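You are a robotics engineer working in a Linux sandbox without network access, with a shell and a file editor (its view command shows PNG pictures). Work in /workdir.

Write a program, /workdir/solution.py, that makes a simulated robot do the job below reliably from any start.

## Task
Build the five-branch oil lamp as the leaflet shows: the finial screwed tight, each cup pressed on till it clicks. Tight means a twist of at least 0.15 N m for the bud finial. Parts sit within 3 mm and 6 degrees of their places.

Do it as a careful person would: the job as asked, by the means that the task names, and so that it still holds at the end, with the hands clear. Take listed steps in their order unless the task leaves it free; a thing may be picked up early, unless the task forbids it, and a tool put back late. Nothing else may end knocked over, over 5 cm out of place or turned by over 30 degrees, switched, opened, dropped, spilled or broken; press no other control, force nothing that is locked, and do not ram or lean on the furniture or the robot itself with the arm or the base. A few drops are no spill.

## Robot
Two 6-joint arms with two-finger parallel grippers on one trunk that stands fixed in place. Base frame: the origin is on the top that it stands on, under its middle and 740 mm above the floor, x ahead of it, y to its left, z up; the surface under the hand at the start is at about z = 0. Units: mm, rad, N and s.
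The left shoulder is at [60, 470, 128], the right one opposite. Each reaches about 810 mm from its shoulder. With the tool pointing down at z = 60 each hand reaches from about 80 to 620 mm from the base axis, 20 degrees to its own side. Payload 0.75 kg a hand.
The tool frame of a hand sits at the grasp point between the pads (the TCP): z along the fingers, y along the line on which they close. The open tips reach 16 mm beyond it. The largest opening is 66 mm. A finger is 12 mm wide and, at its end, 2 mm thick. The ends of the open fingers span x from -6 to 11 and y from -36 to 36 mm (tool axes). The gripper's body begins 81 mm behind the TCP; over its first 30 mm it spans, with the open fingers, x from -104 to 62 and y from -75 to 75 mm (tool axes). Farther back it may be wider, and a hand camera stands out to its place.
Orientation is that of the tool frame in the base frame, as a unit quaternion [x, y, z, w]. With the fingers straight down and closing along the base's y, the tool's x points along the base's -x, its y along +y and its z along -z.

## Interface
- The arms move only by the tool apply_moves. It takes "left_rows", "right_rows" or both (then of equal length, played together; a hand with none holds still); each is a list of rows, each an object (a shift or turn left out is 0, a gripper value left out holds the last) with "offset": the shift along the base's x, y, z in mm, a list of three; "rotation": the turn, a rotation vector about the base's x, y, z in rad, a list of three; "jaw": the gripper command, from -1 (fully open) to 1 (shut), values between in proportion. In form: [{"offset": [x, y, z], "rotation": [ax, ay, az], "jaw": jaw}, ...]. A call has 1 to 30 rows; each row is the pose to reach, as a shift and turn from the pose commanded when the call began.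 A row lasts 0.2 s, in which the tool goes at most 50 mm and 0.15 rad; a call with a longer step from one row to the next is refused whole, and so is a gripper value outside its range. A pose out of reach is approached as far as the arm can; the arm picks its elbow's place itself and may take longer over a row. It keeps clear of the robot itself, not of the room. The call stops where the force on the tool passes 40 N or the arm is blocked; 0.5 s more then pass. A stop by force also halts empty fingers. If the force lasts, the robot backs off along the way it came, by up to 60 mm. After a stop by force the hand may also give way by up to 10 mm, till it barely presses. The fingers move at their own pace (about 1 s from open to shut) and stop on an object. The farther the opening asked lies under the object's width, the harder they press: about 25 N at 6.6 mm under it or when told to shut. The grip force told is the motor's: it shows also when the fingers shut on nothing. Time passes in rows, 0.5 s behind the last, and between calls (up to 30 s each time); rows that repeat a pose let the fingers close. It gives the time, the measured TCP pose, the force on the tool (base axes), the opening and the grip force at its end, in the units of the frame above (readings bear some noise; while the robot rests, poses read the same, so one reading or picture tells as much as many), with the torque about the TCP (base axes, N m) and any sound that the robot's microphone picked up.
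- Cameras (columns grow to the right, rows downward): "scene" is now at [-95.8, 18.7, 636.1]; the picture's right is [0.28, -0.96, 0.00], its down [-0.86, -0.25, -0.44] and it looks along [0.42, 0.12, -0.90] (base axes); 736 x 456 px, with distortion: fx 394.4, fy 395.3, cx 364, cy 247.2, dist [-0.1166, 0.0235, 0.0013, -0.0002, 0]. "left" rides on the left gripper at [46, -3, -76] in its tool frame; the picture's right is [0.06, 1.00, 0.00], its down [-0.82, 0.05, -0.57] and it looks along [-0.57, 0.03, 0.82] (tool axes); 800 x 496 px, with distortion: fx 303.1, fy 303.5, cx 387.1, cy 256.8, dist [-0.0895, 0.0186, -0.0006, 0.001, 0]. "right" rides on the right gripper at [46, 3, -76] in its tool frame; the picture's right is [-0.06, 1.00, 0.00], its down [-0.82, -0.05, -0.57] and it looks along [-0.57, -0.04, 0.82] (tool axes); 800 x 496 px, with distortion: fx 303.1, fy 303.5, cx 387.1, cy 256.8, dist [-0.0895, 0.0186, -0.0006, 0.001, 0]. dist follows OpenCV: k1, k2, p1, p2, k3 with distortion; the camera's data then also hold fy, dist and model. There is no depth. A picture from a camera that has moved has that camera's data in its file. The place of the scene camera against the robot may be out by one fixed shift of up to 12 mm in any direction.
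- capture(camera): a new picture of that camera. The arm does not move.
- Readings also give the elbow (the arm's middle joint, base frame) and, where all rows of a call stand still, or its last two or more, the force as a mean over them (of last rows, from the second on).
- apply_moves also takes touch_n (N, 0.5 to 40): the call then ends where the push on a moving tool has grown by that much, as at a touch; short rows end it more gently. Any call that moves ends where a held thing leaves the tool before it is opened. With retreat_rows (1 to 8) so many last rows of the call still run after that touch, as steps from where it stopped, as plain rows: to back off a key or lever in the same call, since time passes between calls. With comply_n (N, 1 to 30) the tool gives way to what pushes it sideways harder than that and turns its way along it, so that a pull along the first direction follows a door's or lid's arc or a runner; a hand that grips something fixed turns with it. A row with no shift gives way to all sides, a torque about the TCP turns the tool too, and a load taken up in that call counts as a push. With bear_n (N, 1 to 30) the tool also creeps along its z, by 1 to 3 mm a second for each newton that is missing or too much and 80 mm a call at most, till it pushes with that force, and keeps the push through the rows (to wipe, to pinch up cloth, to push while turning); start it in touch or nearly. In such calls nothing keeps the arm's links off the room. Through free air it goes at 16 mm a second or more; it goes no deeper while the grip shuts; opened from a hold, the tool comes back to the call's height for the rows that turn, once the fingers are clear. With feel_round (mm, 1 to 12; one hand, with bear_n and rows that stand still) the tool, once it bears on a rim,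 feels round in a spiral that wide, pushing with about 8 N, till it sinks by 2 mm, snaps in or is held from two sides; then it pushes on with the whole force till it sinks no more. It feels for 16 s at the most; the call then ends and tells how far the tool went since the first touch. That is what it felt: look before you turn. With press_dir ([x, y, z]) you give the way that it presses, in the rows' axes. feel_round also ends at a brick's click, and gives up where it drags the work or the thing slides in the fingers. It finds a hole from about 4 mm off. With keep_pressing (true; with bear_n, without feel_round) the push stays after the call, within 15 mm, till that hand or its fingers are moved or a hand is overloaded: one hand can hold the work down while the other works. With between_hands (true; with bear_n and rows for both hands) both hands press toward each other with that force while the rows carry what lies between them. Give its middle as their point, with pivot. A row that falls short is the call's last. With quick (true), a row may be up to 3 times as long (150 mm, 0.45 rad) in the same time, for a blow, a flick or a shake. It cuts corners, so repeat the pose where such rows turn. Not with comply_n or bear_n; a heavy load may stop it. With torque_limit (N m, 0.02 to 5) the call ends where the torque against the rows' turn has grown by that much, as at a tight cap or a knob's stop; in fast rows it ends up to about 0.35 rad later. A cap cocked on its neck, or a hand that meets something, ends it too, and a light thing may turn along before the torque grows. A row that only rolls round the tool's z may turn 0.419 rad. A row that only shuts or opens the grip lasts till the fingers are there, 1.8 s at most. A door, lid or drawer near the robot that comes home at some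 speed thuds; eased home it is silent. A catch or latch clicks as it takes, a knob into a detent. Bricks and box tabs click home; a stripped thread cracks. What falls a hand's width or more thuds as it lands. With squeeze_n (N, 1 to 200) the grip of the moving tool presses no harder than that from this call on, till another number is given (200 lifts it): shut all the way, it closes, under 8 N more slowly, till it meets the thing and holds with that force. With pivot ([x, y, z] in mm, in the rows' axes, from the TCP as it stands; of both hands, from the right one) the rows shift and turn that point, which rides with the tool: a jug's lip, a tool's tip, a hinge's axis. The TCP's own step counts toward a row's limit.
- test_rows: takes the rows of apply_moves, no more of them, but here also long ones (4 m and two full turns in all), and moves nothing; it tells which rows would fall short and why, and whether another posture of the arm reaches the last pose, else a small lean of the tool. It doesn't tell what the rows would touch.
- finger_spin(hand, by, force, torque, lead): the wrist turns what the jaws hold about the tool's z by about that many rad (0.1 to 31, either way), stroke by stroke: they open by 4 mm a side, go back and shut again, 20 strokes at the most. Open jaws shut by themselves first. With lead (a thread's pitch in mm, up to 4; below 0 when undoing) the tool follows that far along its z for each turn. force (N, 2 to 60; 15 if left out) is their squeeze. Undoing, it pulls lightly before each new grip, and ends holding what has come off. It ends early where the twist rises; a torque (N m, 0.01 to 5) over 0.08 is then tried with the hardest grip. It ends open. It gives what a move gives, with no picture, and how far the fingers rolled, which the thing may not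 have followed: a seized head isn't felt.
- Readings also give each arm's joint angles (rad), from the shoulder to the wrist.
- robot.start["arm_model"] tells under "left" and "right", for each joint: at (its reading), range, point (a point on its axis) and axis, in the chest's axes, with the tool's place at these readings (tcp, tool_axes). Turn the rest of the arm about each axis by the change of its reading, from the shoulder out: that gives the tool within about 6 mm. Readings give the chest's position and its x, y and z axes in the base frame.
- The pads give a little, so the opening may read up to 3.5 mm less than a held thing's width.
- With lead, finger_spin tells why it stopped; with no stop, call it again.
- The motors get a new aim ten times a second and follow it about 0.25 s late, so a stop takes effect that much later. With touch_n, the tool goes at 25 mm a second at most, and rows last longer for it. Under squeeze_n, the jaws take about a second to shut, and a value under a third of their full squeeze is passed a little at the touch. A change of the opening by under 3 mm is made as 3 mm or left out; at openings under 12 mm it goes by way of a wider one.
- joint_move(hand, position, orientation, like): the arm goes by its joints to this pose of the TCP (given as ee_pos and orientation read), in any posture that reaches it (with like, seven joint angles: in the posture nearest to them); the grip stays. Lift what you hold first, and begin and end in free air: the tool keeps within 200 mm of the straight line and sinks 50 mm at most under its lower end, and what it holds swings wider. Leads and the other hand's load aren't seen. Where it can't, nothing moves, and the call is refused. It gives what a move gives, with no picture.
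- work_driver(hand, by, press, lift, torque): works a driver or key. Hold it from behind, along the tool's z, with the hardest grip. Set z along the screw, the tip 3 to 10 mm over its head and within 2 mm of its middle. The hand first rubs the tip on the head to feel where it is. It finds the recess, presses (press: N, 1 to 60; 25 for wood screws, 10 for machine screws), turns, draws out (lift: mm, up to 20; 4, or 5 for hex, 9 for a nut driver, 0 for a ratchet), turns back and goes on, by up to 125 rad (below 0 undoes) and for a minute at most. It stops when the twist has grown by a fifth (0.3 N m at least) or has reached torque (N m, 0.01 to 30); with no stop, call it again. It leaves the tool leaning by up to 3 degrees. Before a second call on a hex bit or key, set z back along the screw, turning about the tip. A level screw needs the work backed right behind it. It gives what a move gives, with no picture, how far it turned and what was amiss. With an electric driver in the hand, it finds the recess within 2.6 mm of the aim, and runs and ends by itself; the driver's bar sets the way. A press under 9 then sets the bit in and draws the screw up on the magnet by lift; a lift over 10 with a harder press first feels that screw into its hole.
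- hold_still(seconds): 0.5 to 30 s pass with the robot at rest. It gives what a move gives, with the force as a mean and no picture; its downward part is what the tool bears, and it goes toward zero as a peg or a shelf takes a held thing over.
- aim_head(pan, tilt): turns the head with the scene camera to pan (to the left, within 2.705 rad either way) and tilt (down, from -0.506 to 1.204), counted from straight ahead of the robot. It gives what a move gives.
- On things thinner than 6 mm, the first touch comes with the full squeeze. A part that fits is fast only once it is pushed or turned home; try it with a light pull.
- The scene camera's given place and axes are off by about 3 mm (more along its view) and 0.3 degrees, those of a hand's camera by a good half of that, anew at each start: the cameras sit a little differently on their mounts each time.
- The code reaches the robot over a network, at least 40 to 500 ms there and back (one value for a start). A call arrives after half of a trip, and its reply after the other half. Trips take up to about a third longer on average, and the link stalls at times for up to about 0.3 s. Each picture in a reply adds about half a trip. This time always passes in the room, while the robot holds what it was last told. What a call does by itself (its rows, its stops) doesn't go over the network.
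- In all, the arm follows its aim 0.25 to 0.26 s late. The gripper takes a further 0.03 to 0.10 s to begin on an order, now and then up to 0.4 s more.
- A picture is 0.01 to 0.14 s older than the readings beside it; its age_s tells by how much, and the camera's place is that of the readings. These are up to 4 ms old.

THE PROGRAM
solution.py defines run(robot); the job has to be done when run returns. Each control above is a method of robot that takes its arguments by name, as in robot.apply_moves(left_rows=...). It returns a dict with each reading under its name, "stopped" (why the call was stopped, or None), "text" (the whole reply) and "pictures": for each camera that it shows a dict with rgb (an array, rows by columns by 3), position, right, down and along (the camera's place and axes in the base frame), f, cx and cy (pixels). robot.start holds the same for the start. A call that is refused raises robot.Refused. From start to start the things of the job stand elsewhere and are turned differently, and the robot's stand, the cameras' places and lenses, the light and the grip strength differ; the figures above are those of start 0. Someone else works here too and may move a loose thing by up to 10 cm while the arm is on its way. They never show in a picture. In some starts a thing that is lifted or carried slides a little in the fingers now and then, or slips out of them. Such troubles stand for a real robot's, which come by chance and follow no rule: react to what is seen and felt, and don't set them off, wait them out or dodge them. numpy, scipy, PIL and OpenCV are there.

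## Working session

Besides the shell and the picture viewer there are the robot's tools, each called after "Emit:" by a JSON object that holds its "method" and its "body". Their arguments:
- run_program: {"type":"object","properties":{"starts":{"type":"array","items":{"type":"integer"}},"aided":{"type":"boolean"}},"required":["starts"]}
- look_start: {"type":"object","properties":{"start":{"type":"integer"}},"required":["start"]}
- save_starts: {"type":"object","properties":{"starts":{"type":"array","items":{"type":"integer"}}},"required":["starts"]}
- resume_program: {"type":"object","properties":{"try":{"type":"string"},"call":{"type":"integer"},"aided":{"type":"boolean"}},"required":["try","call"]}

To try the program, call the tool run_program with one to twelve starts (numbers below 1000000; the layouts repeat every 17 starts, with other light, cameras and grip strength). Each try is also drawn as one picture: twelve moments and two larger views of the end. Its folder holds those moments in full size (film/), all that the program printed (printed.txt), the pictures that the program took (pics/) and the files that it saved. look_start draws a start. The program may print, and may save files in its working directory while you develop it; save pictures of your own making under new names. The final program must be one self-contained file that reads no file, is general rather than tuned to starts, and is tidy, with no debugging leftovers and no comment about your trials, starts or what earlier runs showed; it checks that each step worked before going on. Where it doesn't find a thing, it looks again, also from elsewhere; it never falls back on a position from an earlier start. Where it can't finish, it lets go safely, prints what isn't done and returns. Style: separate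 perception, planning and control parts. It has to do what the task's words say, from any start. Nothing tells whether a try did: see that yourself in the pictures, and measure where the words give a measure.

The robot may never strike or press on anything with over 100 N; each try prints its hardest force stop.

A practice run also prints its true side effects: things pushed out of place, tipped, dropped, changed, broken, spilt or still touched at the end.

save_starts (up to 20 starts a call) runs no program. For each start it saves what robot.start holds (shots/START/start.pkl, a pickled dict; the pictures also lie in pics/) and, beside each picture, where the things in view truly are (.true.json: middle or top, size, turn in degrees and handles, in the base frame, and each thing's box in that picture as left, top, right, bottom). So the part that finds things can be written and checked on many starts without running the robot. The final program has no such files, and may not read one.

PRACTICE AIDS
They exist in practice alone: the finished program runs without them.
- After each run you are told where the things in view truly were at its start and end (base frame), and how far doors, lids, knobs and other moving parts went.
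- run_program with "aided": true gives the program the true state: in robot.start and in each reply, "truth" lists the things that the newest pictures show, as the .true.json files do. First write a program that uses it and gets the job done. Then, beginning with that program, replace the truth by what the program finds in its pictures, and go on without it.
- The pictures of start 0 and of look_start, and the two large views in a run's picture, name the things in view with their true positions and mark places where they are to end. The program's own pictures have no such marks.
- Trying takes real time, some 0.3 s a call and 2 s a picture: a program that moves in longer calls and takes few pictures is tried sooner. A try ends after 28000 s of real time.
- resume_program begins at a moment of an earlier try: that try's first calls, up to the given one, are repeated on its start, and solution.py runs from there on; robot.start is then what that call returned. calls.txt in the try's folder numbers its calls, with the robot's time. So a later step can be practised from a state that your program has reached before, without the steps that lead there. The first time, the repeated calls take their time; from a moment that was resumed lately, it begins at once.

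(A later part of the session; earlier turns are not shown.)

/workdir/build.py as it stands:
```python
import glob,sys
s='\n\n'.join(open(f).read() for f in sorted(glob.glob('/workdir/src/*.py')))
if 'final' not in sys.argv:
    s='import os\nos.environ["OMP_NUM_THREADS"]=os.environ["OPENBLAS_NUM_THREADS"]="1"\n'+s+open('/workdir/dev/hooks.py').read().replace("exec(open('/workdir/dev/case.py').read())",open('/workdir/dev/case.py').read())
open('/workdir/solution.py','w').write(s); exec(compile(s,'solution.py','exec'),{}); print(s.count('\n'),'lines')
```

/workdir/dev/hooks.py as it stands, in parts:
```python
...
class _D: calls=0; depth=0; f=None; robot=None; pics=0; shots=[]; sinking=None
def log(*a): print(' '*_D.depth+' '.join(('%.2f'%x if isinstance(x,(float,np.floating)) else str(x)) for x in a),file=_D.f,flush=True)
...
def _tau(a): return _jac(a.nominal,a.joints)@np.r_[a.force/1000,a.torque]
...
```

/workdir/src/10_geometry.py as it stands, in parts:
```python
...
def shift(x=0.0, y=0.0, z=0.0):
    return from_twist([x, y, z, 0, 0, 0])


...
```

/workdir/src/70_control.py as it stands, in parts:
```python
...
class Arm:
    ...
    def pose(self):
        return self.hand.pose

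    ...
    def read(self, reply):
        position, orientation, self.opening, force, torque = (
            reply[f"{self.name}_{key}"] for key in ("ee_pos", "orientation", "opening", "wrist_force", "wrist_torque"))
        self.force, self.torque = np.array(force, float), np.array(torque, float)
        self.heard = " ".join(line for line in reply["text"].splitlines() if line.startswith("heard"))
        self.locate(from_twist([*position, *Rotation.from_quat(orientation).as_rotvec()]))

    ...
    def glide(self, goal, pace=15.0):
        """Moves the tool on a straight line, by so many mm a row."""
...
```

```bash
cd /workdir && for s in 5 15; do sed -n '/perform\|slide_foot/,/screw/p' runs/028_start$s/trace.txt | grep -v "^  File\|~~\|^    [a-z]*[.(]\|swing\|grasp\|carry\|gauge\|take_st\|step" | sed 's/  */ /g' | cut -c1-130 | head -$((s==5?95:45)); echo; done
```

```text
 perform #35 t122 right bulb stem at [ 460. -167. 22.] grip [ 0. 0. 22.] lean 0.30i -> seat [327. -74. 192.] q [ 0.95 0.2 1.34 0.0
 locate v37 True [0.88] 0.88 [-0.33 -0.21 -0.15 -0.03 -0.06 0. ]
 .glide #38 miss [ 0.33 -0.62 -0.67 -0.04 0.04 0.19] F [-8. -7.5 1.6] ex [ 0.1 -0. -0.5]
 locate v39 True [0.88 0.9 ] 0.89 [ 0.34 0.24 0.06 0.03 -0.04 0. ]
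 .glide #40 miss [ 0.83 -1.85 -1.01 -0.11 -0.03 0.05] F [-8.7 -7.3 1.7] ex [ 1.9 -0.9 0.3]
 .nudge #41 [ 0.66 -1.48 -1.6 ] at [ 462.05 -164.32 35.33] F [-0.6 0.5 3. ] ex [ 1. -2.2 -0.7]
 .nudge #42 [-1.94 -2.12 -2.5 ] at [ 461.44 -166.01 33.42] F [3.1 3.2 2.6] ex [-0.1 -2.4 -1.3]
 .nudge #43 [-1.45 -0.77 -0.97] at [ 459.66 -167.51 31.94] F [1.4 0.3 2.4] ex [-0.1 -1.9 -1.2]
 .trim #43 miss [-0.04 0.54 0.26 0.04 0.12 0.29] F [1.4 0.3 2.4] ex [-0.1 -1.9 -1.2]
 .grip #44 35.60 F [-0.7 -0.3 3.3] ex [ 0.1 -2. -1. ]
 .glide #45 miss [-0.53 -0.06 5.3 0.3 -0.27 0.47] F [-0.4 -1.4 -8.4] ex [-0.2 0.2 5.7]
 locate_held v46 True [0.9] 0.90 [ 0.13 0.45 -0.02 -0.05 0.19 0.01]
 .glide #49 miss [-0.75 1.24 -0.04 -0.13 0.1 -0.2 ] F [ 8.5 12.8 3.4] ex [-1.4 0.1 -0.2]
 .glide #51 miss [ 0.74 -1.36 -1.24 -0.19 0.11 -0.26] F [ -7.6 -10.1 -10.4] ex [ 0.9 -0.8 -0. ]
 .glide #53 miss [-0.28 -1.04 -0.35 -0.06 0.18 -0.29] F [ 8.8 11. 3.3] ex [-0.5 -0.7 -0.3]
 locate_held v54 True [0.93] 0.93 [ 0.05 0.04 -0.12 -0.01 -0.07 0. ]
 locate_lamp v54 True [0.92 0.87 0.89] 0.89 [ 0.02 -0.16 -0.12 0. 0. 0. ]
 stack #54 t167
 enter #54 t167
 locate_held v56 True [0.93] 0.93 [ 0.01 0. 0. -0. 0.01 0. ]
 sink #56 t171
 .nudge #57 [ 0.05 -0.65 -3. ] at [-0.83 0.15 5.03] F [ 6.9 10. 1.2] ex [ 0.8 -0.9 -1.2]
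 .nudge #58 [ 0.58 -0.1 -3. ] at [-0.93 -0.16 4.83] F [ 7.8 11.9 3.3] ex [ 1.4 -0.8 -3.4]
 .nudge #59 [ 0.65 0.11 -2.91] at [-0.63 -0.31 1.13] F [ 7.9 11.4 3.1] ex [ 1.7 -0.7 -2.4]
 .nudge #60 [ 0.44 0.21 -1.06] at [ 0.26 -0.71 -1.47] F [ 7.3 11.1 3.7] ex [ 0.9 0.1 -0.8]
 .nudge #61 [-0. 0. -1.] at [ 0.15 -0.81 -2.37] F [ 7.5 12.2 2.5] ex [ 0.9 0.2 -0.6]
 .nudge #62 [-0. 0. -1.] at [ 0.35 -0.83 -3.57] F [ 8.1 11.6 3.1] ex [ 0.7 0.2 -0.5]
 .nudge #63 [-0. 0. -1.] at [ 0.48 -0.55 -3.54] F [ 7.8 11.2 1.8] ex [ 0.6 -0.1 -0.9]
 .nudge #64 [-0. 0. -1.] at [-0.03 -0.66 -5.04] F [ 7.7 11.2 2.6] ex [ 0.9 -0.2 0.1]
 -> True
 .glide #65 miss [ 0.02 0.27 -1.69 -0.27 -0.03 -0.02] F [1.7 3.1 2.1] ex [ 0.2 0.2 -1.7]
 .glide #66 miss [ 0.43 0.51 -1.79 -0.28 -0.05 0.12] F [3.9 2.7 3.3] ex [ 0.4 0.5 -1.8]
 .glide #67 miss [ 0.37 0.63 -4.57 -0.71 0.22 0.05] F [3. 3.4 3.3] ex [ 0.3 0.6 -4.7]
 .glide #68 miss [ 0.64 0.2 -3.84 -0.3 0.18 0.01] F [3.1 2.6 2.7] ex [ 0.4 0.4 -3.8]
 .glide #69 miss [ 0.81 0.58 -4.49 -0.49 0.46 0.07] F [2.3 2.8 2.3] ex [-0.2 -0.5 -6.6]
 .grip #70 58.40 F [ 0.4 -0.8 -0.2] ex [-0.9 -0.4 -6.9]
 inspect #70 t197
 locate_lamp v72 True [0.84] 0.78 [-0.08 -0.27 0.51 0. 0. 0. ] [-0.2 -0.23 0.5 0. 0. 0. ]
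 perform #74 t206 left five-hole hub at [478. 99. 16.] grip [ 0. 0. 26.] lean 0.60i -> seat [327. -75. 192.] q [-1.1 0.46 1.03 -0.
 locate v76 True [0.89] 0.89 [ 0.02 -0.33 0.08 -0. 0.04 0.09]
 .glide #77 miss [ 2.35 0.05 1. -0.09 -0.42 0.31] F [-9.7 6.5 0.2] ex [ 2.1 -0.5 1.1]
 locate v78 True [0.89 0.91] 0.90 [-0.19 -0.07 0.07 0.02 -0.05 0.02]
 .glide #79 miss [ 1.79 0.04 0.92 -0.05 -0.46 0.36] F [-9.7 7.1 2.2] ex [ 1.8 -0.2 0.2]
 .nudge #80 [ 1.44 0.04 -0.06] at [478.19 101.23 36.73] F [-1.5 0.7 3.6] ex [ 0.4 0.6 -0.4]
 .trim #80 miss [-0.77 0.91 -0.92 0.28 0.29 -0.03] F [-1.5 0.7 3.6] ex [ 0.4 0.6 -0.4]
 .grip #81 22.00 F [-7.4 5. 3. ] ex [ 0.4 0.9 -0.5]
 .glide #82 miss [ 3.07 -1.05 12.33 -0.67 -0.81 0.53] F [ 0.8 0.2 -11.3] ex [ 3.1 -1.1 12.3]
 locate_held v83 True [0.94] 0.94 [ 1.38 -0.58 -0.21 -0.58 -0.39 -1.03]
 .glide #86 miss [ 0.9 0.42 2.78 -0.16 0.04 0.16] F [-11.4 17.7 -13.1] ex [0.9 0.4 2.8]
 .glide #88 miss [-0.52 1.94 6.95 -0.97 -0.39 0.23] F [ 6.8 -16. 0.7] ex [-0.1 0.8 8.4]
 .glide #90 miss [ 0.35 1.44 9.26 -0.89 -0.41 0.05] F [ 8.6 -19.7 2.8] ex [0.2 1.7 7.7]
 locate_held v91 True [0.97] 0.97 [ 0.13 -0.01 0.04 0.05 0.08 0.01]
 locate_lamp v91 True [0.7 0.66 0.52] 0.66 [-0.02 0.06 0.31 0. 0. 0. ]
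 stack #91 t244
 enter #91 t244
 locate_held v93 True [0.97] 0.97 [-0. -0. 0.01 0. 0.05 -0.01]
 sink #93 t248
 .nudge #94 [ 0. 0. -1.] at [-0.94 -0.16 -2.78] F [ 11.5 -19.7 2.2] ex [0. 1.3 3.7]
 .nudge #95 [ 0. 0. -1.] at [-0.74 0.14 -3.38] F [ 10.5 -18.9 3.3] ex [-0.2 1. 3.3]
 .nudge #96 [ 0. -0. -1.] at [-0.65 -0.17 -4.48] F [ 9.7 -19.6 2.9] ex [-0.3 1.3 3.4]
 -> True
 .glide #97 miss [ 0.23 0.17 9.09 -0.77 -0.37 -0.09] F [ 10.6 -18.8 1.2] ex [-0.2 1.2 5.1]
 .glide #98 miss [ 0.34 0.12 7.18 -0.71 -0.28 0.05] F [ 8.1 -16.8 1.3] ex [0. 0.8 5.2]
 .glide #99 miss [ 1.12 -0.22 4.41 -0.58 -0.46 0.23] F [ 8.6 -17.1 0.2] ex [ 0.9 -0.3 4.4]
 .glide #100 miss [ 0.82 -1.09 0.8 -0.28 -0.28 0.02] F [ 1.7 -2.9 1.8] ex [ 0.6 -0.8 0.1]
 .glide #101 miss [ 1.17 -1.15 0.18 -0.02 -0.2 0.05] F [ 2.4 -3.3 1.5] ex [ 0.3 0.2 -2.6]
 .grip #102 46.10 F [-1.6 3. -0.9] ex [ 0.8 0.4 -2.2]
 inspect #102 t269
 locate_lamp v104 True [0.88] 0.89 [ 0.31 0.21 -0.19 0. 0. 0. ] [-0. 0.36 -0.33 0. 0. -0.01]
 perform #106 t279 right banded stem at [ 173. -155. 26.] grip [ 0. 0. 36.] lean 0.30i -> seat [327. -74. 193.] q [ 0.95 0.21 1.29
 locate v108 True [0.83] 0.83 [-0.04 0.19 0.31 -0.06 -0.02 0. ]
 .glide #109 miss [ 1.47 0.71 -0.18 0.18 0.13 -0.16] F [-0.4 1.9 5.7] ex [ 1.5 -0. -0.7]
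 locate v110 True [0.82 0.84] 0.83 [ 0.04 0.16 0.07 0.02 -0.06 0. ]
 .glide #111 miss [-0.27 -0.19 0.41 0.2 -0. -0.2 ] F [-0.2 1.8 5.1] ex [ 0.2 -0.3 0. ]
 .trim #111 miss [-0.27 -0.19 -0.59 0.2 -0. -0.2 ] F [-0.2 1.8 5.1] ex [ 0.2 -0.3 0. ]
 .grip #112 21.60 F [-0.1 -0.3 4.5] ex [-0.7 -0.5 -0.3]
 .glide #113 miss [-0.42 1.43 4.74 0.59 -0.06 0.11] F [-0.8 0.5 -8.3] ex [-0. 1.3 4.7]
 locate_held v114 True [0.86] 0.86 [ 0.37 0.5 0.09 -0.37 -0.14 0.13]
 .glide #117 miss [-2.82 -0.8 -0.56 -0.12 -0.4 -0.18] F [ 7.3 10.8 4.7] ex [-2.8 -0.8 -0.6]
 .glide #119 miss [ 1.12 -1.51 -0.33 -0.28 -0.31 -0.05] F [-5.6 -5.4 -4. ] ex [ 1.1 -1. -0.1]
 .glide #121 miss [-1.92 -2.16 0.22 -0.18 -0.13 -0.17] F [ 8.5 10.8 5.1] ex [-1.9 -2.1 0.1]
 locate_held v122 True [0.85] 0.85 [ 0.11 0. 0.07 -0.02 0.09 0.01]
 locate_lamp v122 True [0.87 0.81 0.81] 0.80 [-0.2 -0.01 -0.38 0. 0. 0. ]
 stack #122 t312
 enter #122 t312
 locate_held v124 True [0.85] 0.85 [-0.01 -0.01 0.02 0.01 0.01 -0. ]
 sink #124 t316
 .nudge #125 [-1. -1.1 -3. ] at [0.67 1.08 5.13] F [ 8.5 10.6 4.7] ex [-1.7 -1.9 -2.2]
 .nudge #126 [-0.47 -0.76 -3. ] at [-0.98 0.75 2.58] F [6.2 9.4 2.8] ex [-0.6 -2.3 -2.7]
 .nudge #127 [ 0.69 -0.53 -1.79] at [-0.98 0.53 0.98] F [ 7.2 10.2 4. ] ex [-0.5 -2.2 -2.9]
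 .nudge #128 [ 0.68 -0.37 -0. ] at [-0.11 -0.09 0.08] F [ 6.8 11.3 3.3] ex [-0.7 -2. -2. ]
 .nudge #129 [ 0.08 0.06 -1. ] at [ 0.01 0.14 -0.1 ] F [ 7.9 11.6 4.5] ex [-0.6 -2.1 -2.8]
 .nudge #130 [-0.01 -0.1 -1. ] at [-0.18 -0.57 -2.63] F [ 8.9 12.1 4.3] ex [-0.3 -1.8 -1.2]
 .nudge #131 [ 0. 0. -1.] at [-0.02 -0.51 -2.72] F [ 7.7 11. 4.6] ex [-0.5 -1.7 -2.2]
 .nudge #132 [ 0. 0. -1.] at [-0.32 -0.82 -3.51] F [ 7.8 12.2 5.6] ex [-0.3 -1.4 -2.3]

 slide_foot #35 t132 left lamp foot at [286. -6. 100.] grip [ 0. 0. 38.] lean 0.80i -> table [246. -26. 0.] q [-0.98 0.77 1.2 -0.6
 locate v37 True [0.89] 0.89 [ 2.46 0.43 -0.55 -0.12 0.06 -0. ]
 .glide #38 miss [-0.67 -0.35 -1.02 -0.22 0.24 0.17] F [ 1.5 -1. 4. ] ex [-0.8 -0.4 -1.1]
 locate v39 True [0.89 0.85] 0.87 [ 0.18 -0.26 0.01 0.05 -0.06 0. ]
 .glide #40 miss [-0.63 -0.37 0.28 -0.05 -0.01 0.14] F [ 2. -1.6 2.6] ex [-0.8 -0.2 -1.1]
 .trim #40 miss [-0.63 -0.37 -0.72 -0.05 -0.01 0.14] F [ 2. -1.6 2.6] ex [-0.8 -0.2 -1.1]
 .grip #41 36.50 F [0.5 2.2 4.6] ex [-0.1 -0. -0.4]
 .push #42 [-7.23 -3.42 0. ] at [293.71 -3.46 46.42] F [13.5 -3.8 10.3] ex [-7.8 -3. -5. ]
 .push #43 [-7.24 -3.4 0. ] at [293.6 -3.55 46.55] F [14.8 -1.6 10.4] ex [-14.6 -6.7 -3.3]
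 .push #44 [-7.24 -3.4 0. ] at [287.81 -8.46 46.5 ] F [17.7 -3. 9.4] ex [-16.1 -5.4 -3.6]
 .push #45 [-7.4 -3.03 0. ] at [280.65 -12.24 46.74] F [17.8 -5. 8.3] ex [-16.3 -4.9 -3.8]
 .push #46 [-7.48 -2.84 0. ] at [274.06 -15.7 46.96] F [18.5 -6. 8.5] ex [-17.1 -4.4 -4.6]
 .push #47 [-7.58 -2.57 0. ] at [265.74 -19.23 47.01] F [18. -7.7 9.1] ex [-16.2 -3.8 -3.2]
 .push #48 [-7.68 -2.23 0. ] at [258.26 -22.16 46.98] F [16.2 -6.7 8.4] ex [-16.1 -3.5 -2.7]
 .push #49 [-7.27 -1.37 0. ] at [250.88 -24.73 47.17] F [17.3 -6.9 8.5] ex [-16.3 -2.2 -5.1]
 .glide #50 miss [ 0.1 -0.19 -0.09 -0.05 -0.02 -0.11] F [-1.4 5.1 2.2] ex [-0. 0. -0.]
 .grip #51 58.10 F [-2.2 3.5 0.8] ex [0. 0.4 0.1]
 .glide #52 miss [ 1.9 1.51 3.75 -0.19 -0.11 0.59] F [ 0. -1.2 -6.1] ex [2.9 0.7 5.6]
 locate v53 True [0.91] 0.91 [-0.23 0. 0.1 -0.12 -0.03 0. ]
 perform #55 t179 right bulb stem at [ 299. -343. 22.] grip [ 0. 0. 22.] lean 0.45i -> seat [246. -27. 192.] q [ 1.14 0.12 1.5 0.0
 locate v57 True [0.84] 0.84 [-0.17 -0.33 -0.01 -0.14 -0.05 0. ]
 .glide #58 miss [ 0.38 -0.66 -0.95 -0.19 -0.17 -0.24] F [0.9 1.9 5.5] ex [ 0.4 -0.7 -1. ]
 locate v59 True [0.84 0.9 ] 0.88 [ 0.01 0.03 0. 0. 0.03 -0. ]
 .glide #60 miss [ 0.34 -0.37 -0.26 -0.12 -0.1 -0.3 ] F [0.2 1.5 3.8] ex [ 0.2 -0.5 -0.4]
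 .trim #60 miss [ 0.34 -0.37 -1.26 -0.12 -0.1 -0.3 ] F [0.2 1.5 3.8] ex [ 0.2 -0.5 -0.4]
 .grip #61 35.30 F [-2.4 -1. 2.1] ex [-0.3 -0.3 0. ]
 .glide #62 miss [-0.09 -0.22 1.89 -0.06 -0.19 0.24] F [ 0.5 0.1 -8.5] ex [-0.1 -0.3 1.8]
 locate_held v63 True [0.9] 0.90 [-0.1 0.1 -0.22 0.11 -0.15 -0.05]
 .glide #66 miss [ 0.72 -0.29 4.25 0.66 -0.06 -0.42] F [ 4.2 12.5 1.6] ex [ 0.2 -0.3 3.6]
 .glide #68 miss [ 1.48 -0.99 3.34 0.15 -0.11 -0.29] F [-5.8 -8.7 -8.2] ex [ 1.4 -0.6 2.3]
 .glide #70 miss [ 0.51 -0.37 4.35 0.46 -0.05 -0.35] F [ 6.4 12.1 3. ] ex [-0.3 -0.7 2.3]
 locate_held v71 True [0.87] 0.87 [ 0.11 0.02 -0.04 -0.05 0.03 0.02]
 locate_lamp v71 True [0.8 0.77 0.92] 0.83 [-2.8 -0.27 0.58 0. 0. 0. ]
 stack #71 t224
 enter #71 t224
 locate_held v73 True [0.86] 0.86 [-0.02 -0.01 0.05 0.01 0.03 -0.01]
 sink #73 t229
 .nudge #74 [ 0.22 0.34 -1.92] at [-0.26 0.24 2.42] F [4.7 9.8 2.4] ex [-0.2 0.1 1.6]
 .nudge #75 [ 0.18 -0.17 -1.71] at [-0.66 -0.25 0.01] F [ 6. 11.1 1.8] ex [0.3 0.4 2.3]
 .nudge #76 [ 0.46 0.18 -0. ] at [-0.62 0.48 -0.39] F [ 5.5 11.6 2.5] ex [ 0.3 -0.2 2.2]
 .nudge #77 [ 0.44 -0.34 -0. ] at [-0.66 0.54 -0.4 ] F [ 4. 10.1 3.3] ex [ 0.6 -0.6 1.6]
 .nudge #78 [ 0.46 -0.38 -0. ] at [-0.67 -0.35 -0.89] F [ 4.3 11.3 1.6] ex [ 0.8 -0.6 1.2]
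 .nudge #79 [ 0. 0. -1.] at [-0.75 -0.35 -0.9 ] F [3.9 9.4 1.8] ex [ 1.2 -0.5 0.6]
 .nudge #80 [ 0. 0. -1.] at [-1.01 -0.21 -1.9 ] F [ 4.9 10.9 1.8] ex [ 1.2 -0.6 -0. ]
 .nudge #81 [ 0. 0. -1.] at [-0.9 -0.31 -2.3 ] F [ 4.9 10. 1.5] ex [ 1.1 -0.4 -0. ]
```

```bash
cd /workdir && for s in 5 15; do sed -n '/perform.*finial/,/Traceb/p' runs/028_start$s/trace.txt | grep -v "^  File\|~~\|^    [a-z]*[.(]\|swing\|grasp\|carry\|gauge\|take_st\|step\|glide" | sed 's/  */ /g' | cut -c1-160 | head -48; echo; done; grep "locate_lamp" runs/028*/trace.txt | sed 's/  */ /g'
```

```text
 perform #180 t442 right bud finial at [ 367. -409. 26.] grip [-2. -1. 19.] lean 0.00i -> seat [327. -74. 189.] q [ 0.97 0.44 0.98 0.02 1.76 -0.21]
 locate v182 True [0.82] 0.82 [ 0.1 -0.04 0.24 0.01 -0.13 2.23]
 locate v184 True [0.84 0.79] 0.81 [-0.27 -0.16 0.88 0.1 -0.23 -2.18]
 .nudge #186 [ 1.06 -1. -0.48] at [ 365.64 -408.66 28.84] F [3.1 0. 3.6] ex [ 0.2 -1.2 0. ]
 .trim #186 miss [ 0.74 -0.18 1.28 -0.13 0. 0.04] F [3.1 0. 3.6] ex [ 0.2 -1.2 0. ]
 .grip #187 24.80 F [4.8 0.6 8.7] ex [-0.3 -1. 0. ]
 locate_held v189 True [0.58] 0.58 [-0.28 0.46 0.17 -0.07 -0.12 -0.12]
 locate_held v197 True [0.72] 0.72 [ 0.14 0.03 -0.15 -0.02 0.16 0.02]
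 locate_lamp v197 True [0.81 0.82 0.82] 0.84 [-0.35 -0.2 -0.13 0. 0. 0. ]
 screw #197 t472
 .roll #198 -2.148683306774933 Tz -0.02 q5 -2.35 [325.07 -74.76 238.72] F [4.3 7. 0.1] ex [ 1.1 -0.1 0.7]
 enter #198 t477
 locate_held v200 True [0.78] 0.78 [-0.06 0.03 -0.07 0.16 -0.27 -0.02]
 sink #200 t480
 .nudge #201 [ 0.84 -0.93 -3. ] at [-1.5 -0.15 1.43] F [ 3.6 6.2 -1.4] ex [ 1.7 -0.9 1.1]
 .nudge #202 [ 1.05 0.11 -0. ] at [-1.61 -0.48 3.32] F [-4. -5.2 -8.4] ex [ 3.1 -0.6 -0.3]
 .nudge #203 [ 1.13 0.34 -0. ] at [-0.29 -1.36 3.44] F [ 0.6 0.7 -3.2] ex [ 2.7 0.7 -0.4]
 .nudge #204 [ 0.2 0.95 -2.22] at [1.21 0.98 3.24] F [ 9.3 14.1 5.7] ex [ 1.5 -0.4 -2.4]
 -> False
 locate_held v206 True [0.75] 0.75 [ 0.01 0.02 -0.04 0.01 -0.07 -0. ]
 sink #206 t491
 .nudge #207 [ 1.31 -0.6 -3. ] at [-1.08 1.42 6.81] F [6.4 9.1 2.8] ex [ 1.1 -0.8 -0.8]
 .nudge #208 [ 0.76 -1. -3. ] at [-0.72 1.33 4.29] F [ 9.9 13.8 6.4] ex [ 1.5 -1.7 -1.3]
 -> False
 locate_held v210 True [0.8] 0.80 [-0.01 0. 0.01 -0.02 0.02 0.01]
 sink #210 t498
 .nudge #211 [-0.37 -0.78 -2.26] at [ 0.38 -0.36 2.61] F [10.7 15.7 5.9] ex [ 0.4 -0.6 1.1]
 .nudge #212 [-0.27 0.25 -1.81] at [ 0.43 -0.5 2.74] F [ 8.8 12.1 4.3] ex [ 0.1 -0.2 -0.5]
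 .nudge #213 [-0.3 0.35 -1.87] at [0.58 0.02 1.01] F [10. 14.1 5.7] ex [-0.3 -0.4 -1. ]
 .nudge #214 [-0.41 -0.02 -1. ] at [0.48 0.07 1.02] F [ 9.9 15.1 9.1] ex [-0.2 -0.6 -2. ]
 -> False
 locate_held v216 True [0.76] 0.76 [ 0.02 -0.07 -0.09 0. -0.11 -0.03]
 sink #216 t509
 .nudge #217 [ 0.7 0.9 -3. ] at [ 0.05 -0.25 8.11] F [5.5 8.7 2.6] ex [ 1.4 0.9 -1.8]
 .nudge #218 [-0.04 0.17 -3. ] at [1.05 1.22 7.86] F [ 8.5 11.3 5.7] ex [ 0.4 -0.1 -4.8]
 -> False
 locate_held v220 True [0.76] 0.76 [ 0.04 0.1 -0.02 -0.01 0.04 -0.04]
 sink #220 t515
 .nudge #221 [ 0.66 -1.57 -3. ] at [-1.45 0.95 7.68] F [ 6.5 11.9 4.9] ex [ 1.9 -1.6 -4.6]
 .nudge #222 [ 1.02 -0.67 -3. ] at [-1.65 0.33 3.74] F [ 8.2 12. 5.3] ex [ 2.8 -1.8 -2.8]
 -> False
 locate_held v224 True [0.79] 0.79 [ 0.02 -0.05 -0.03 0.02 0.01 -0.01]
 sink #224 t521
 .nudge #225 [ 2.68 -0.37 -0. ] at [-2.7 -0.19 4.07] F [ -8.9 -14.6 -9. ] ex [ 3.4 -0.5 0. ]
 .nudge #226 [ 1.89 0.13 -0. ] at [-0.69 1.26 4.02] F [-5.2 -7.6 -4.2] ex [ 3.9 -0.8 0. ]
 -> False
 locate_held v228 True [0.76] 0.76 [-0. 0.03 0.05 -0.04 0.06 0.02]
 sink #228 t528

 perform #216 t546 right bud finial at [ 310. -259. 26.] grip [-2. -1. 19.] lean 0.00i -> seat [243. -28. 189.] q [1.17 0.45 0.96 0.01 1.72 0.28]
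 locate v218 True [0.83] 0.83 [-0.03 -0.08 0.02 0.14 -0.13 5.18]
 locate v220 True [0.84 0.74] 0.78 [-0.14 0.18 0.42 0.08 -0.09 1.61]
 .nudge #222 [1.08 0.46 1.07] at [ 308.2 -260.13 27.8 ] F [-1. -1.9 1.7] ex [-0.5 -1.3 0. ]
 .nudge #223 [1.16 0.62 1.31] at [ 307.8 -260.24 27.21] F [-6. -5.7 0. ] ex [ 0.8 -0.8 1. ]
 .nudge #224 [1.48 0.71 1.78] at [ 308.32 -259.84 28.71] F [-6.2 -5.5 -0.5] ex [ 1.8 -0.5 1.6]
 .nudge #225 [1.06 0.39 0.58] at [ 309.02 -259.44 29.61] F [-5.8 -4.1 -0.2] ex [ 2.1 -0.6 0.9]
 .trim #225 miss [ 0.63 0.09 -0.18 0.56 -0.45 -0.09] F [-5.8 -4.1 -0.2] ex [ 2.1 -0.6 0.9]
 .grip #226 25.00 F [-5.2 -4.2 0.6] ex [ 1.5 -0.3 0.9]
 locate_held v228 True [0.69] 0.69 [-0.1 0.17 -0.3 0.05 0.05 -0.05]
 locate_held v236 True [0.67] 0.67 [-0. 0.03 -0.02 0.08 -0.11 0.04]
 locate_lamp v236 True [0.77 0.78 0.75] 0.79 [-0.26 0.31 -0.48 0. 0. 0. ]
 screw #236 t584
 .roll #237 -2.6325960656215037 Tz 0.01 q5 -2.35 [243.88 -25.16 238.88] F [-2.6 -9.4 -5.5] ex [-0.3 0. -2.6]
 enter #237 t590
 locate_held v239 True [0.75] 0.75 [ 0.07 -0.06 -0.15 -0.11 -0.02 -0.08]
 sink #239 t593
 .nudge #240 [-0.64 -0.18 -1.81] at [0.09 0.45 1.29] F [ 8.1 16.8 5.4] ex [-0.9 -0.9 2.9]
 .nudge #241 [-0.07 -0.32 -1.15] at [0.19 0.35 0.69] F [ 3.2 6.6 -1.2] ex [-1. -1.1 2.3]
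 .nudge #242 [-0.14 -0.25 -1. ] at [0.09 0.25 0.89] F [ 6.8 16.1 5.2] ex [-1. -1.2 1.1]
 .nudge #243 [-0.07 -0.18 -1. ] at [-0.25 -0.32 -0.7 ] F [ 6.4 15.6 5.6] ex [-0.8 -0.8 1.7]
 .nudge #244 [ 0.17 0.23 -1. ] at [-0.25 -0.42 -0.5 ] F [ 5. 11. 1.9] ex [-0.6 -0.5 0.5]
 .nudge #245 [ 0.17 0.29 -1. ] at [-0.25 -0.19 -0.41] F [ 6.5 14.4 7.2] ex [-0.3 -0.3 -0.5]
 .nudge #246 [ 0.17 0.13 -1. ] at [-0.26 -0.13 -0.42] F [ 7. 14.1 7.8] ex [-0.2 -0.2 -1.5]
 .nudge #247 [ 0.18 0.09 -1. ] at [-0.26 -0.23 -0.52] F [ 5.7 14.5 9.2] ex [ 0. -0. -2.4]
 .nudge #248 [ 0.18 0.16 -1. ] at [-0.21 -0.17 -0.53] F [4.3 9. 5.6] ex [ 0.2 0.1 -3.4]
 .nudge #249 [ 0.15 0.12 -1. ] at [-0.21 -0.17 -0.53] F [ 5. 13.3 10. ] ex [ 0.3 0.3 -4.4]
 -> False
 locate_held v251 True [0.74] 0.74 [ 0.12 -0.02 -0.18 0.07 -0.08 -0.07]
 sink #251 t619
 .nudge #252 [ 0.85 -0.46 -3. ] at [-1.16 1.15 7.3 ] F [ 5.9 13.9 5.6] ex [ 0.7 -0.7 -1.1]
 .nudge #253 [ 0.81 -0.8 -3. ] at [-0.11 0.78 4.91] F [-0.6 -0.7 -5.6] ex [ 0.4 -1.1 -1.8]
 .nudge #254 [ 0.08 -0.55 -2.95] at [0.95 0.04 5.02] F [4.1 9.3 3.8] ex [-0.3 -0.9 -4.8]
 -> False
 locate_held v256 True [0.74] 0.74 [-0.02 -0.01 -0.07 -0.03 -0.14 -0.1 ]
 sink #256 t626
 .nudge #257 [-0.97 0.46 -3. ] at [0.67 0.54 7.1 ] F [3.7 9. 4.2] ex [-0.7 0.4 -4. ]
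 .nudge #258 [-0.47 -0.38 -3. ] at [0.16 1.05 2.11] F [ 1.4 4.5 -1.3] ex [-0.7 -0.5 -2.1]
 .nudge #259 [-0.11 -0.73 -1.55] at [-0.47 0.37 0.31] F [ 8. 16.2 7.7] ex [-0.2 -0.5 -1.9]
 -> False
 locate_held v261 True [0.74] 0.74 [ 0.08 0. -0.04 0.01 0.09 -0.03]
 sink #261 t634
 .nudge #262 [-0.41 -0. -3. ] at [0.59 0.34 8.61] F [3.6 6.7 1.8] ex [-0. -0.3 -2.6]
 .nudge #263 [-0.41 -0.24 -3. ] at [0.81 0.32 4.72] F [ 7.1 13.2 5.2] ex [-0.6 -0.5 -1.7]
 -> False
 locate_held v265 True [0.75] 0.75 [-0.08 -0.01 0.06 0.03 -0.04 -0.07]
 sink #265 t641
 .nudge #266 [ 0.65 -0.77 -3. ] at [-0.49 1.17 6.36] F [ 4.9 10.7 4.3] ex [ 0.4 -0.7 -3.4]

runs/028_start10/trace.txt: locate_lamp v51 True [0.88 0.92 0.92] 0.90 [ 0.04 -0.19 0.16 0. 0. 0. ]
runs/028_start15/trace.txt: locate_lamp v71 True [0.8 0.77 0.92] 0.83 [-2.8 -0.27 0.58 0. 0. 0. ]
runs/028_start15/trace.txt: locate_lamp v91 True [0.8] 0.81 [-0.37 -0.49 0.83 0. 0. 0. ] [-0.21 -0.7 0.69 0. 0. 0. ]
runs/028_start15/trace.txt: locate_lamp v109 True [0.82 0.8 0.93] 0.87 [ 0.92 1.34 -1.19 0. 0. 0. ]
runs/028_start15/trace.txt: locate_lamp v137 True [0.8] 0.83 [-0.07 0. 0.07 0. 0. 0. ] [ 0.05 -0.23 0.06 -0.01 0.04 12.65]
runs/028_start15/trace.txt: locate_lamp v156 True [0.79 0.77 0.8 ] 0.76 [-0.52 -1.01 0.93 0. 0. 0. ]
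runs/028_start15/trace.txt: locate_lamp v178 True [0.79] 0.72 [-0.22 -0.35 -0.19 0. 0. 0. ] [-0.4 -0.72 -0.46 0. 0. 0. ]
runs/028_start15/trace.txt: locate_lamp v197 True [0.74 0.77 0.76] 0.79 [-0.08 -0.07 0.02 0. 0. 0. ]
runs/028_start15/trace.txt: locate_lamp v214 True [0.79] 0.81 [ 0.27 0.1 -0.01 0. 0. 0. ] [ 0.37 -0.31 -0.18 0. 0. 0. ]
runs/028_start15/trace.txt: locate_lamp v236 True [0.77 0.78 0.75] 0.79 [-0.26 0.31 -0.48 0. 0. 0. ]
runs/028_start5/trace.txt: locate_lamp v54 True [0.92 0.87 0.89] 0.89 [ 0.02 -0.16 -0.12 0. 0. 0. ]
runs/028_start5/trace.txt: locate_lamp v72 True [0.84] 0.78 [-0.08 -0.27 0.51 0. 0. 0. ] [-0.2 -0.23 0.5 0. 0. 0. ]
runs/028_start5/trace.txt: locate_lamp v91 True [0.7 0.66 0.52] 0.66 [-0.02 0.06 0.31 0. 0. 0. ]
runs/028_start5/trace.txt: locate_lamp v104 True [0.88] 0.89 [ 0.31 0.21 -0.19 0. 0. 0. ] [-0. 0.36 -0.33 0. 0. -0.01]
runs/028_start5/trace.txt: locate_lamp v122 True [0.87 0.81 0.81] 0.80 [-0.2 -0.01 -0.38 0. 0. 0. ]
runs/028_start5/trace.txt: locate_lamp v141 True [0.8] 0.75 [-0.24 -0.31 0.08 0. 0. 0. ] [-0.25 -0.5 -0.04 0. 0. 0. ]
runs/028_start5/trace.txt: locate_lamp v162 True [0.81 0.78 0.79] 0.84 [-0.04 0.24 -0.02 0. 0. 0. ]
runs/028_start5/trace.txt: locate_lamp v178 True [0.82] 0.85 [ 0.4 -0.12 -0.09 0. 0. 0. ] [ 0.08 -0.06 -0.21 0. 0. 0. ]
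runs/028_start5/trace.txt: locate_lamp v197 True [0.81 0.82 0.82] 0.84 [-0.35 -0.2 -0.13 0. 0. 0. ]
runs/028_start6/trace.txt: locate_lamp v51 True [0.9 0.92 0.91] 0.91 [ 0.14 -0.13 0.14 0. 0. 0. ]
runs/028_start6/trace.txt: locate_lamp v69 True [0.87] 0.81 [-0.06 0.12 -0.02 0. 0. 0. ] [ 0.21 -0.17 0.13 0. 0. 0. ]
runs/028_start6/trace.txt: locate_lamp v91 True [0.88 0.88 0.92] 0.91 [ 0.06 -0.17 -0.07 0. 0. 0. ]
```

```bash
cd /workdir && grep -l joint_move runs/*/solution.py; for r in 020_start6 021_start6 022_start6 023_start6 024_start6; do echo "== $r"; sed -n '/^def run/,$p' runs/$r/solution.py | cut -c1-200 | head -32; done
```

```text
runs/021_start0/solution.py
runs/021_start6/solution.py
== 020_start6
def run(robot):
    d=Dev(robot); rec=[]
    try: main(d,rec)
    finally: pickle.dump(rec,open('rec.pkl','wb'))
def main(d,rec):
    H=('left','right'); q={h:IK(h,d.aim[h]) for h in H}
    def play(kind,Q):
        kw={h+'_rows':[dict(offset=list(e[:3]),rotation=list(e[3:])) for e in [difference(FK(h,x),d.aim[h]) for x in Q[h]]] for h in H}
        d.note(d.r.apply_moves(**kw))
        for h in H: q[h]=Q[h][-1]; d.aim[h]=FK(h,q[h])
        rec.append(dict(kind=kind,aim={h:q[h] for h in H},q={h:d.q(h) for h in H},state={k:v for k,v in d.last.items() if k not in('pictures','text','truth')}))
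    def to(kind,G,hold=0,step=.075):
        n=int(max(abs(G[h]-q[h]).sum() for h in H)/step)+1
        P={h:[q[h]+(G[h]-q[h])*min(1,(i+1)/n) for i in range(n+hold)] for h in H}
        for i in range(0,n+hold,30): play(kind if i+30>=n+hold else 'way',{h:P[h][i:i+30] for h in H})
    for r,z,tilt in ((300,290,0),(400,290,0),(480,240,0),(540,120,.5),(400,100,.5),(260,100,0)):
        a=.95
        G={h:IK(h,tool(lib0.sh(h)*[1,1,0]+[r*np.cos(a),r*np.sin(a)*lib0.SIDE[h],z],a*lib0.SIDE[h],tilt)) for h in H}
        if z<250:
            for h in H: G[h][0]=-.5
            to('way',{h:np.r_[-.5,q[h][1:]] for h in H})
        to(('at',r,z,tilt),G)
        for name,s in (('+',[1,1,1,1,1,1]),('-',[-1,-1,-1,-1,-1,-1]),('+-',[1,1,-1,1,1,1]),('-+',[-1,-1,1,-1,-1,-1])):
            s=np.array(s)*[.02,.06,.03,.02,.02,.02]
            play(name,{h:[G[h]-s*k for k in (.5,1,1,1,.75,.5,.25,0)] for h in H})
        s=np.array([.008,.035,.018,.008,.008,0])
        play('dither',{h:[G[h]+s*k for k in np.repeat([1,-.85,.72,-.62,.55,-.48,.42,-.35,.25,0],2)] for h in H})
        if z>200:
            for k in (-2.4,-1.2,0,1.2,2.4,1.2,0,-1.2,-2.4,0):
                to(('roll',k),{h:G[h]+[0,0,0,0,0,k] for h in H},step=.4)
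== 021_start6
def run(robot):
    d=Dev(robot); rec=[]
    try: main(d,rec)
    finally: pickle.dump(rec,open('rec.pkl','wb'))
def main(d,rec):
    for h in ('left','right'):
        T=tool([330,-350*lib0.SIDE[h],290],.4*lib0.SIDE[h])
        r=d.note(d.r.joint_move(hand=h,position=list(T[:3,3]),orientation=list(Rotation.from_matrix(T[:3,:3]).as_quat()))); print(r['text'][:700]); d.aim[h]=T
        print((IK(h,T)-d.q(h))*1000)
    h='right'; r=d.play(h,[shift(z=k)@d.aim[h] for k in (4,8,12,16)],touch_n=.5); print(r['text'][:300])
    H=('left','right'); q={h:IK(h,d.aim[h]) for h in H}
    def play(kind,Q):
        kw={h+'_rows':[dict(offset=list(e[:3]),rotation=list(e[3:])) for e in [difference(FK(h,x),d.aim[h]) for x in Q[h]]] for h in H}
        d.note(d.r.apply_moves(**kw))
        for h in H: q[h]=Q[h][-1]; d.aim[h]=FK(h,q[h])
        rec.append(dict(kind=kind,aim={h:q[h] for h in H},q={h:d.q(h) for h in H},state={k:v for k,v in d.last.items() if k not in('pictures','text','truth')}))
    def to(kind,G,hold=0,step=.075):
        n=int(max(abs(G[h]-q[h]).sum() for h in H)/step)+1
        P={h:[q[h]+(G[h]-q[h])*min(1,(i+1)/n) for i in range(n+hold)] for h in H}
        for i in range(0,n+hold,30): play(kind if i+30>=n+hold else 'way',{h:P[h][i:i+30] for h in H})
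    for r,z,tilt in ((300,290,0),(480,240,0),(540,120,.5),(260,100,0)):
        a=.1
        G={h:IK(h,tool(lib0.sh(h)*[1,1,0]+[r*np.cos(a),r*np.sin(a)*lib0.SIDE[h],z],a*lib0.SIDE[h],tilt)) for h in H}
        if z<250:
            for h in H: G[h][0]=-.5
            to('way',{h:np.r_[-.5,q[h][1:]] for h in H})
        to(('at',r,z,tilt),G)
        for name,s in (('+',[1,1,1,1,1,1]),('-',[-1,-1,-1,-1,-1,-1]),('+-',[1,1,-1,1,1,1]),('-+',[-1,-1,1,-1,-1,-1])):
            s=np.array(s)*[.02,.06,.03,.02,.02,.02]
            play(name,{h:[G[h]-s*k for k in (.5,1,1,1,.75,.5,.25,0)] for h in H})
        s=np.array([.008,.032,-.016,.008,.008,0])
        play('dither',{h:[G[h]+s*k for k in np.repeat([1,-.85,.72,-.62,.55,-.48,.42,-.35,.25,0],2)] for h in H})
== 022_start6
def run(robot):
    A={h:Arm(robot,h) for h in SHOULDERS}
    for a in A.values():
        a.swing(a.joints-[0,.13,0,0,0,0]); a.swing(a.linkage.posture(0,250,290)); print(a.pose[:3,3],a.lag*1000)
    rng=np.random.default_rng(0)
    for h,b,r,z,tilt in (('right',.5,480,260,0),('left',-.3,560,240,.5),('right',0,330,100,0)):
        a=A[h]; q=a.linkage.posture(b,r,z,tilt); G=a.linkage.pose(q); a.swing(q); print('==== swing',difference(G,a.pose)*[1,1,1,1e3,1e3,1e3])
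        for br in (.0008,.002,1):
            Arm.BREAKAWAY=br
            for k in range(5):
                T=shift(*rng.normal(size=3)*[1,4,15,1,4][k])@G; print(br,'d',difference(T,a.pose)[:3],end=' -> ')
                for i in range(5):
                    a.glide(T); e=difference(T,a.pose); print('%.2f/%.2f'%(norm(e[:2]),e[2]),end=' ')
                print('rot',round(norm(e[3:])*1e3,1))
        Arm.BREAKAWAY=.0008
        for relax in (0,.5,1):
            a.glide(shift(10,10,20)@G); a.glide(G); P=a.pose; a.send([a.aim-relax*a.lag]); print('relax',relax,difference(a.pose,P)[:3],end=' ')
            for t in (1,2,5):
                a.read(robot.hold_still(seconds=t)); print(difference(a.pose,P)[:3],end=' ')
            print()
        a.glide(shift(0,0,10)@G)
        for i in range(10):
            T=shift(z=10-2*i)@G; a.glide(T); print('sink',difference(T,a.pose)[:3],a.force)
        a.swing(a.linkage.posture(0,250,290))
== 023_start6
def run(robot):
    rec=[]
    class Spy:
        start=robot.start
        def apply_moves(s,**k):
            s.last=robot.apply_moves(**k); return s.last
    spy=Spy()
    A={h:Arm(spy,h) for h in SHOULDERS}
    Arm.excess=lambda s:0
    for a in A.values():
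        a.swing(a.joints-[0,.13,0,0,0,0]); a.swing(a.linkage.posture(0,250,290))
    a=A['right']; a.swing(a.linkage.posture(.3,470,240,0))
    def go(tag,aim,n=2):
        a.send([aim]*n); rec.append(dict(tag=tag,aim=aim,q=a.measured,f=a.force,m=a.torque,t=spy.last['clock'],mf=spy.last.get('right_mean force'),j=spy.last['right_joint angles']))
    base=a.aim.copy(); s=np.array([1,3,-1.5,1,-1,1])*1e-3
    for k in list(range(0,15))+list(range(15,-15,-1))+list(range(-15,1)): go('stair',base+k*s)
    for k in range(8): go('hold',base)
    for k in (3,6,9,12,15,15,15,15,12,9,6,3,0,-3,-6,-9,-12,-12,-12,-12): go('big',base+k*s)
    pickle.dump(rec,open('rec.pkl','wb'))
== 024_start6
def run(robot):
    rec=[]
    Arm.friction=lambda s,q: 0.00085*np.array([1,5+.033*s.levers(q)[0],6,1,1,1])
    A={h:Arm(robot,h) for h in SHOULDERS}
    for a in A.values():
        a.swing(a.joints-[0,.13,0,0,0,0]); a.swing(a.linkage.posture(0,250,290))
    a=A['left']; L=a.linkage
    def jac(q): return np.array([difference(L.pose(q+1e-5*e),L.pose(q))/1e-5 for e in np.eye(6)]).T
    def dq(step,few):
        J=jac(a.joints)
        if not few: return np.linalg.solve(J,np.r_[step,0,0,0])
        d=np.zeros(6); d[[0,2,4]]=np.linalg.solve(J[:3,[0,2,4]],step); return d
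    rng=np.random.default_rng(int(robot.start['left_ee_pos'][0]))
    for P in ((500,228,0,0),(540,235,.5,0),(480,125,.2,.45)):
        G0=L.pose(L.posture(.1,*P)); a.swing(L.joints(G0))
        for k in range(2):
            for mode in 'ABC':
                G=shift(*rng.normal(size=2)*2)@G0
                a.glide(shift(-10,40,15)@G); a.glide(shift(0,0,14)@G); E=[]
                for i in range(12):
                    e=difference(G,a.pose); E.append(e); dz=-2 if i>1 else 0
                    a.send([a.aim+dq([*.7*e[:2],0],mode!='A')+dq([0,0,dz],mode=='C')]*2)
                rec.append((P,mode,np.array(E)))
    pickle.dump(rec,open('rec.pkl','wb'))
```

```bash
cd /workdir && cat > dev/case.py <<'E'
RESUME=('028_start10',51,'stack')
def resumed(job,w,name,a):
    arm=a[0].arm
    arm.glide(shift(z=45)@arm.pose)
    def go(d):
        q=arm.joints; aim=arm.aim+np.array(d)*1e-3; T=arm.nominal.pose(aim)
        r=arm.robot.joint_move(hand=arm.name,position=T[:3,3].tolist(),orientation=Rotation.from_matrix(T[:3,:3]).as_quat().tolist()); arm.read(r); arm.aim=aim
        log(np.array(d),'dq',((arm.joints-q)*1e3).round(1),'lag',(arm.lag*1e3).round(1),'tau',_tau(arm)[:3],'t',_D.last['clock'])
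    for k in range(3): go([0,0,0,0,0,0])
    for k in range(12): go([0,0,2,0,0,0])
    for k in range(12): go([0,0,0,0,3,0])
    print(_D.last['text'][:900])
E
python build.py
```

```text
2162 lines
```

Emit:
{"method": "resume_program", "body": {"try": "028_start10", "call": 51, "aided": true}}

```text
start 10: the program ran to its end; ended at 130 s after 28 calls; force stops 0; side effects: lamp bulb is still touched; picture: runs/030_start10/film.png
truly, at the start (base frame, mm): lamp foot middle [325.0, 122.0, 100.0], turned 118.0 degrees; bulb stem middle [130.0, 236.0, 22.0], turned -41.0 degrees; five-hole hub middle [486.0, 223.0, 16.0], turned -87.0 degrees; banded stem middle [187.0, 245.0, 26.0], turned -98.0 degrees; top bowl middle [487.0, -32.0, 11.0], turned -141.0 degrees; scroll branch middle [162.0, 585.0, 14.0], turned 176.0 degrees; scroll branch middle [346.0, 279.0, 14.0], turned 157.0 degrees; scroll branch middle [505.0, 561.0, 14.0], turned -67.0 degrees; scroll branch middle [180.0, 378.0, 14.0], turned -132.0 degrees; scroll branch middle [484.0, 327.0, 14.0], turned -90.0 degrees; bud finial middle [333.0, -48.0, 26.0], turned -109.0 degrees; wick cup middle [193.0, -1.0, 13.0], turned -121.0 degrees; wick cup middle [370.0, -139.0, 13.0], turned 14.0 degrees; wick cup middle [143.0, -97.0, 13.0], turned 156.0 degrees; wick cup middle [487.0, 85.0, 13.0], turned 116.0 degrees; wick cup middle [443.0, -131.0, 13.0], turned 25.0 degrees
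truly, at the end (base frame, mm): lamp foot middle [325.0, 122.0, 100.0], turned 118.0 degrees; bulb stem middle [320.0, 128.0, 269.0], turned -145.0 degrees; five-hole hub middle [486.0, 223.0, 16.0], turned -87.0 degrees; banded stem middle [187.0, 245.0, 26.0], turned -98.0 degrees; top bowl middle [487.0, -32.0, 11.0], turned -141.0 degrees; scroll branch middle [162.0, 585.0, 14.0], turned 176.0 degrees; scroll branch middle [346.0, 279.0, 14.0], turned 157.0 degrees; scroll branch middle [505.0, 561.0, 14.0], turned -67.0 degrees; scroll branch middle [180.0, 378.0, 14.0], turned -132.0 degrees; scroll branch middle [484.0, 327.0, 14.0], turned -90.0 degrees; bud finial middle [333.0, -48.0, 26.0], turned -109.0 degrees; wick cup middle [193.0, -1.0, 13.0], turned -121.0 degrees; wick cup middle [370.0, -139.0, 13.0], turned 14.0 degrees; wick cup middle [143.0, -97.0, 13.0], turned 156.0 degrees; wick cup middle [487.0, 85.0, 13.0], turned 116.0 degrees; wick cup middle [443.0, -131.0, 13.0], turned 25.0 degrees
clock: 130.0
left_ee_pos: [318.0, 131.2, 277.5]
left_orientation: [0.367, 0.914, -0.078, 0.155]
left_wrist_force: [-3.0, 5.5, -5.5]
left_wrist_torque: [-0.25, -0.16, -0.05]
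left_opening: 35.0
left_gripper_force: 22.1
left_joint angles: [0.934, 0.003, 0.0, 1.443, -0.03, 1.349, 0.171]
left_elbow: [96.2, 421.9, 428.1]
right_ee_pos: [305.4, -468.2, 290.5]
right_orientation: [-0.004, 1.0, -0.001, 0.004]
right_wrist_force: [2.0, -0.9, 0.0]
right_wrist_torque: [-0.01, -0.02, -0.02]
right_opening: 66.0
right_gripper_force: 0.0
right_joint angles: [0.009, -0.36, 0.0, 1.728, -0.002, 1.766, 0.0]
right_elbow: [9.9, -470.0, 430.0]
chest position: [0.1, 0.1, 128.0]
chest axes: [[1.0, 0.0, 0.0], [0.0, 1.0, 0.0], [0.0, 0.0, 1.0]]
head pan, tilt: [0.002, 1.0]
calls 79 real 32 cpu 1 lamp 1
```

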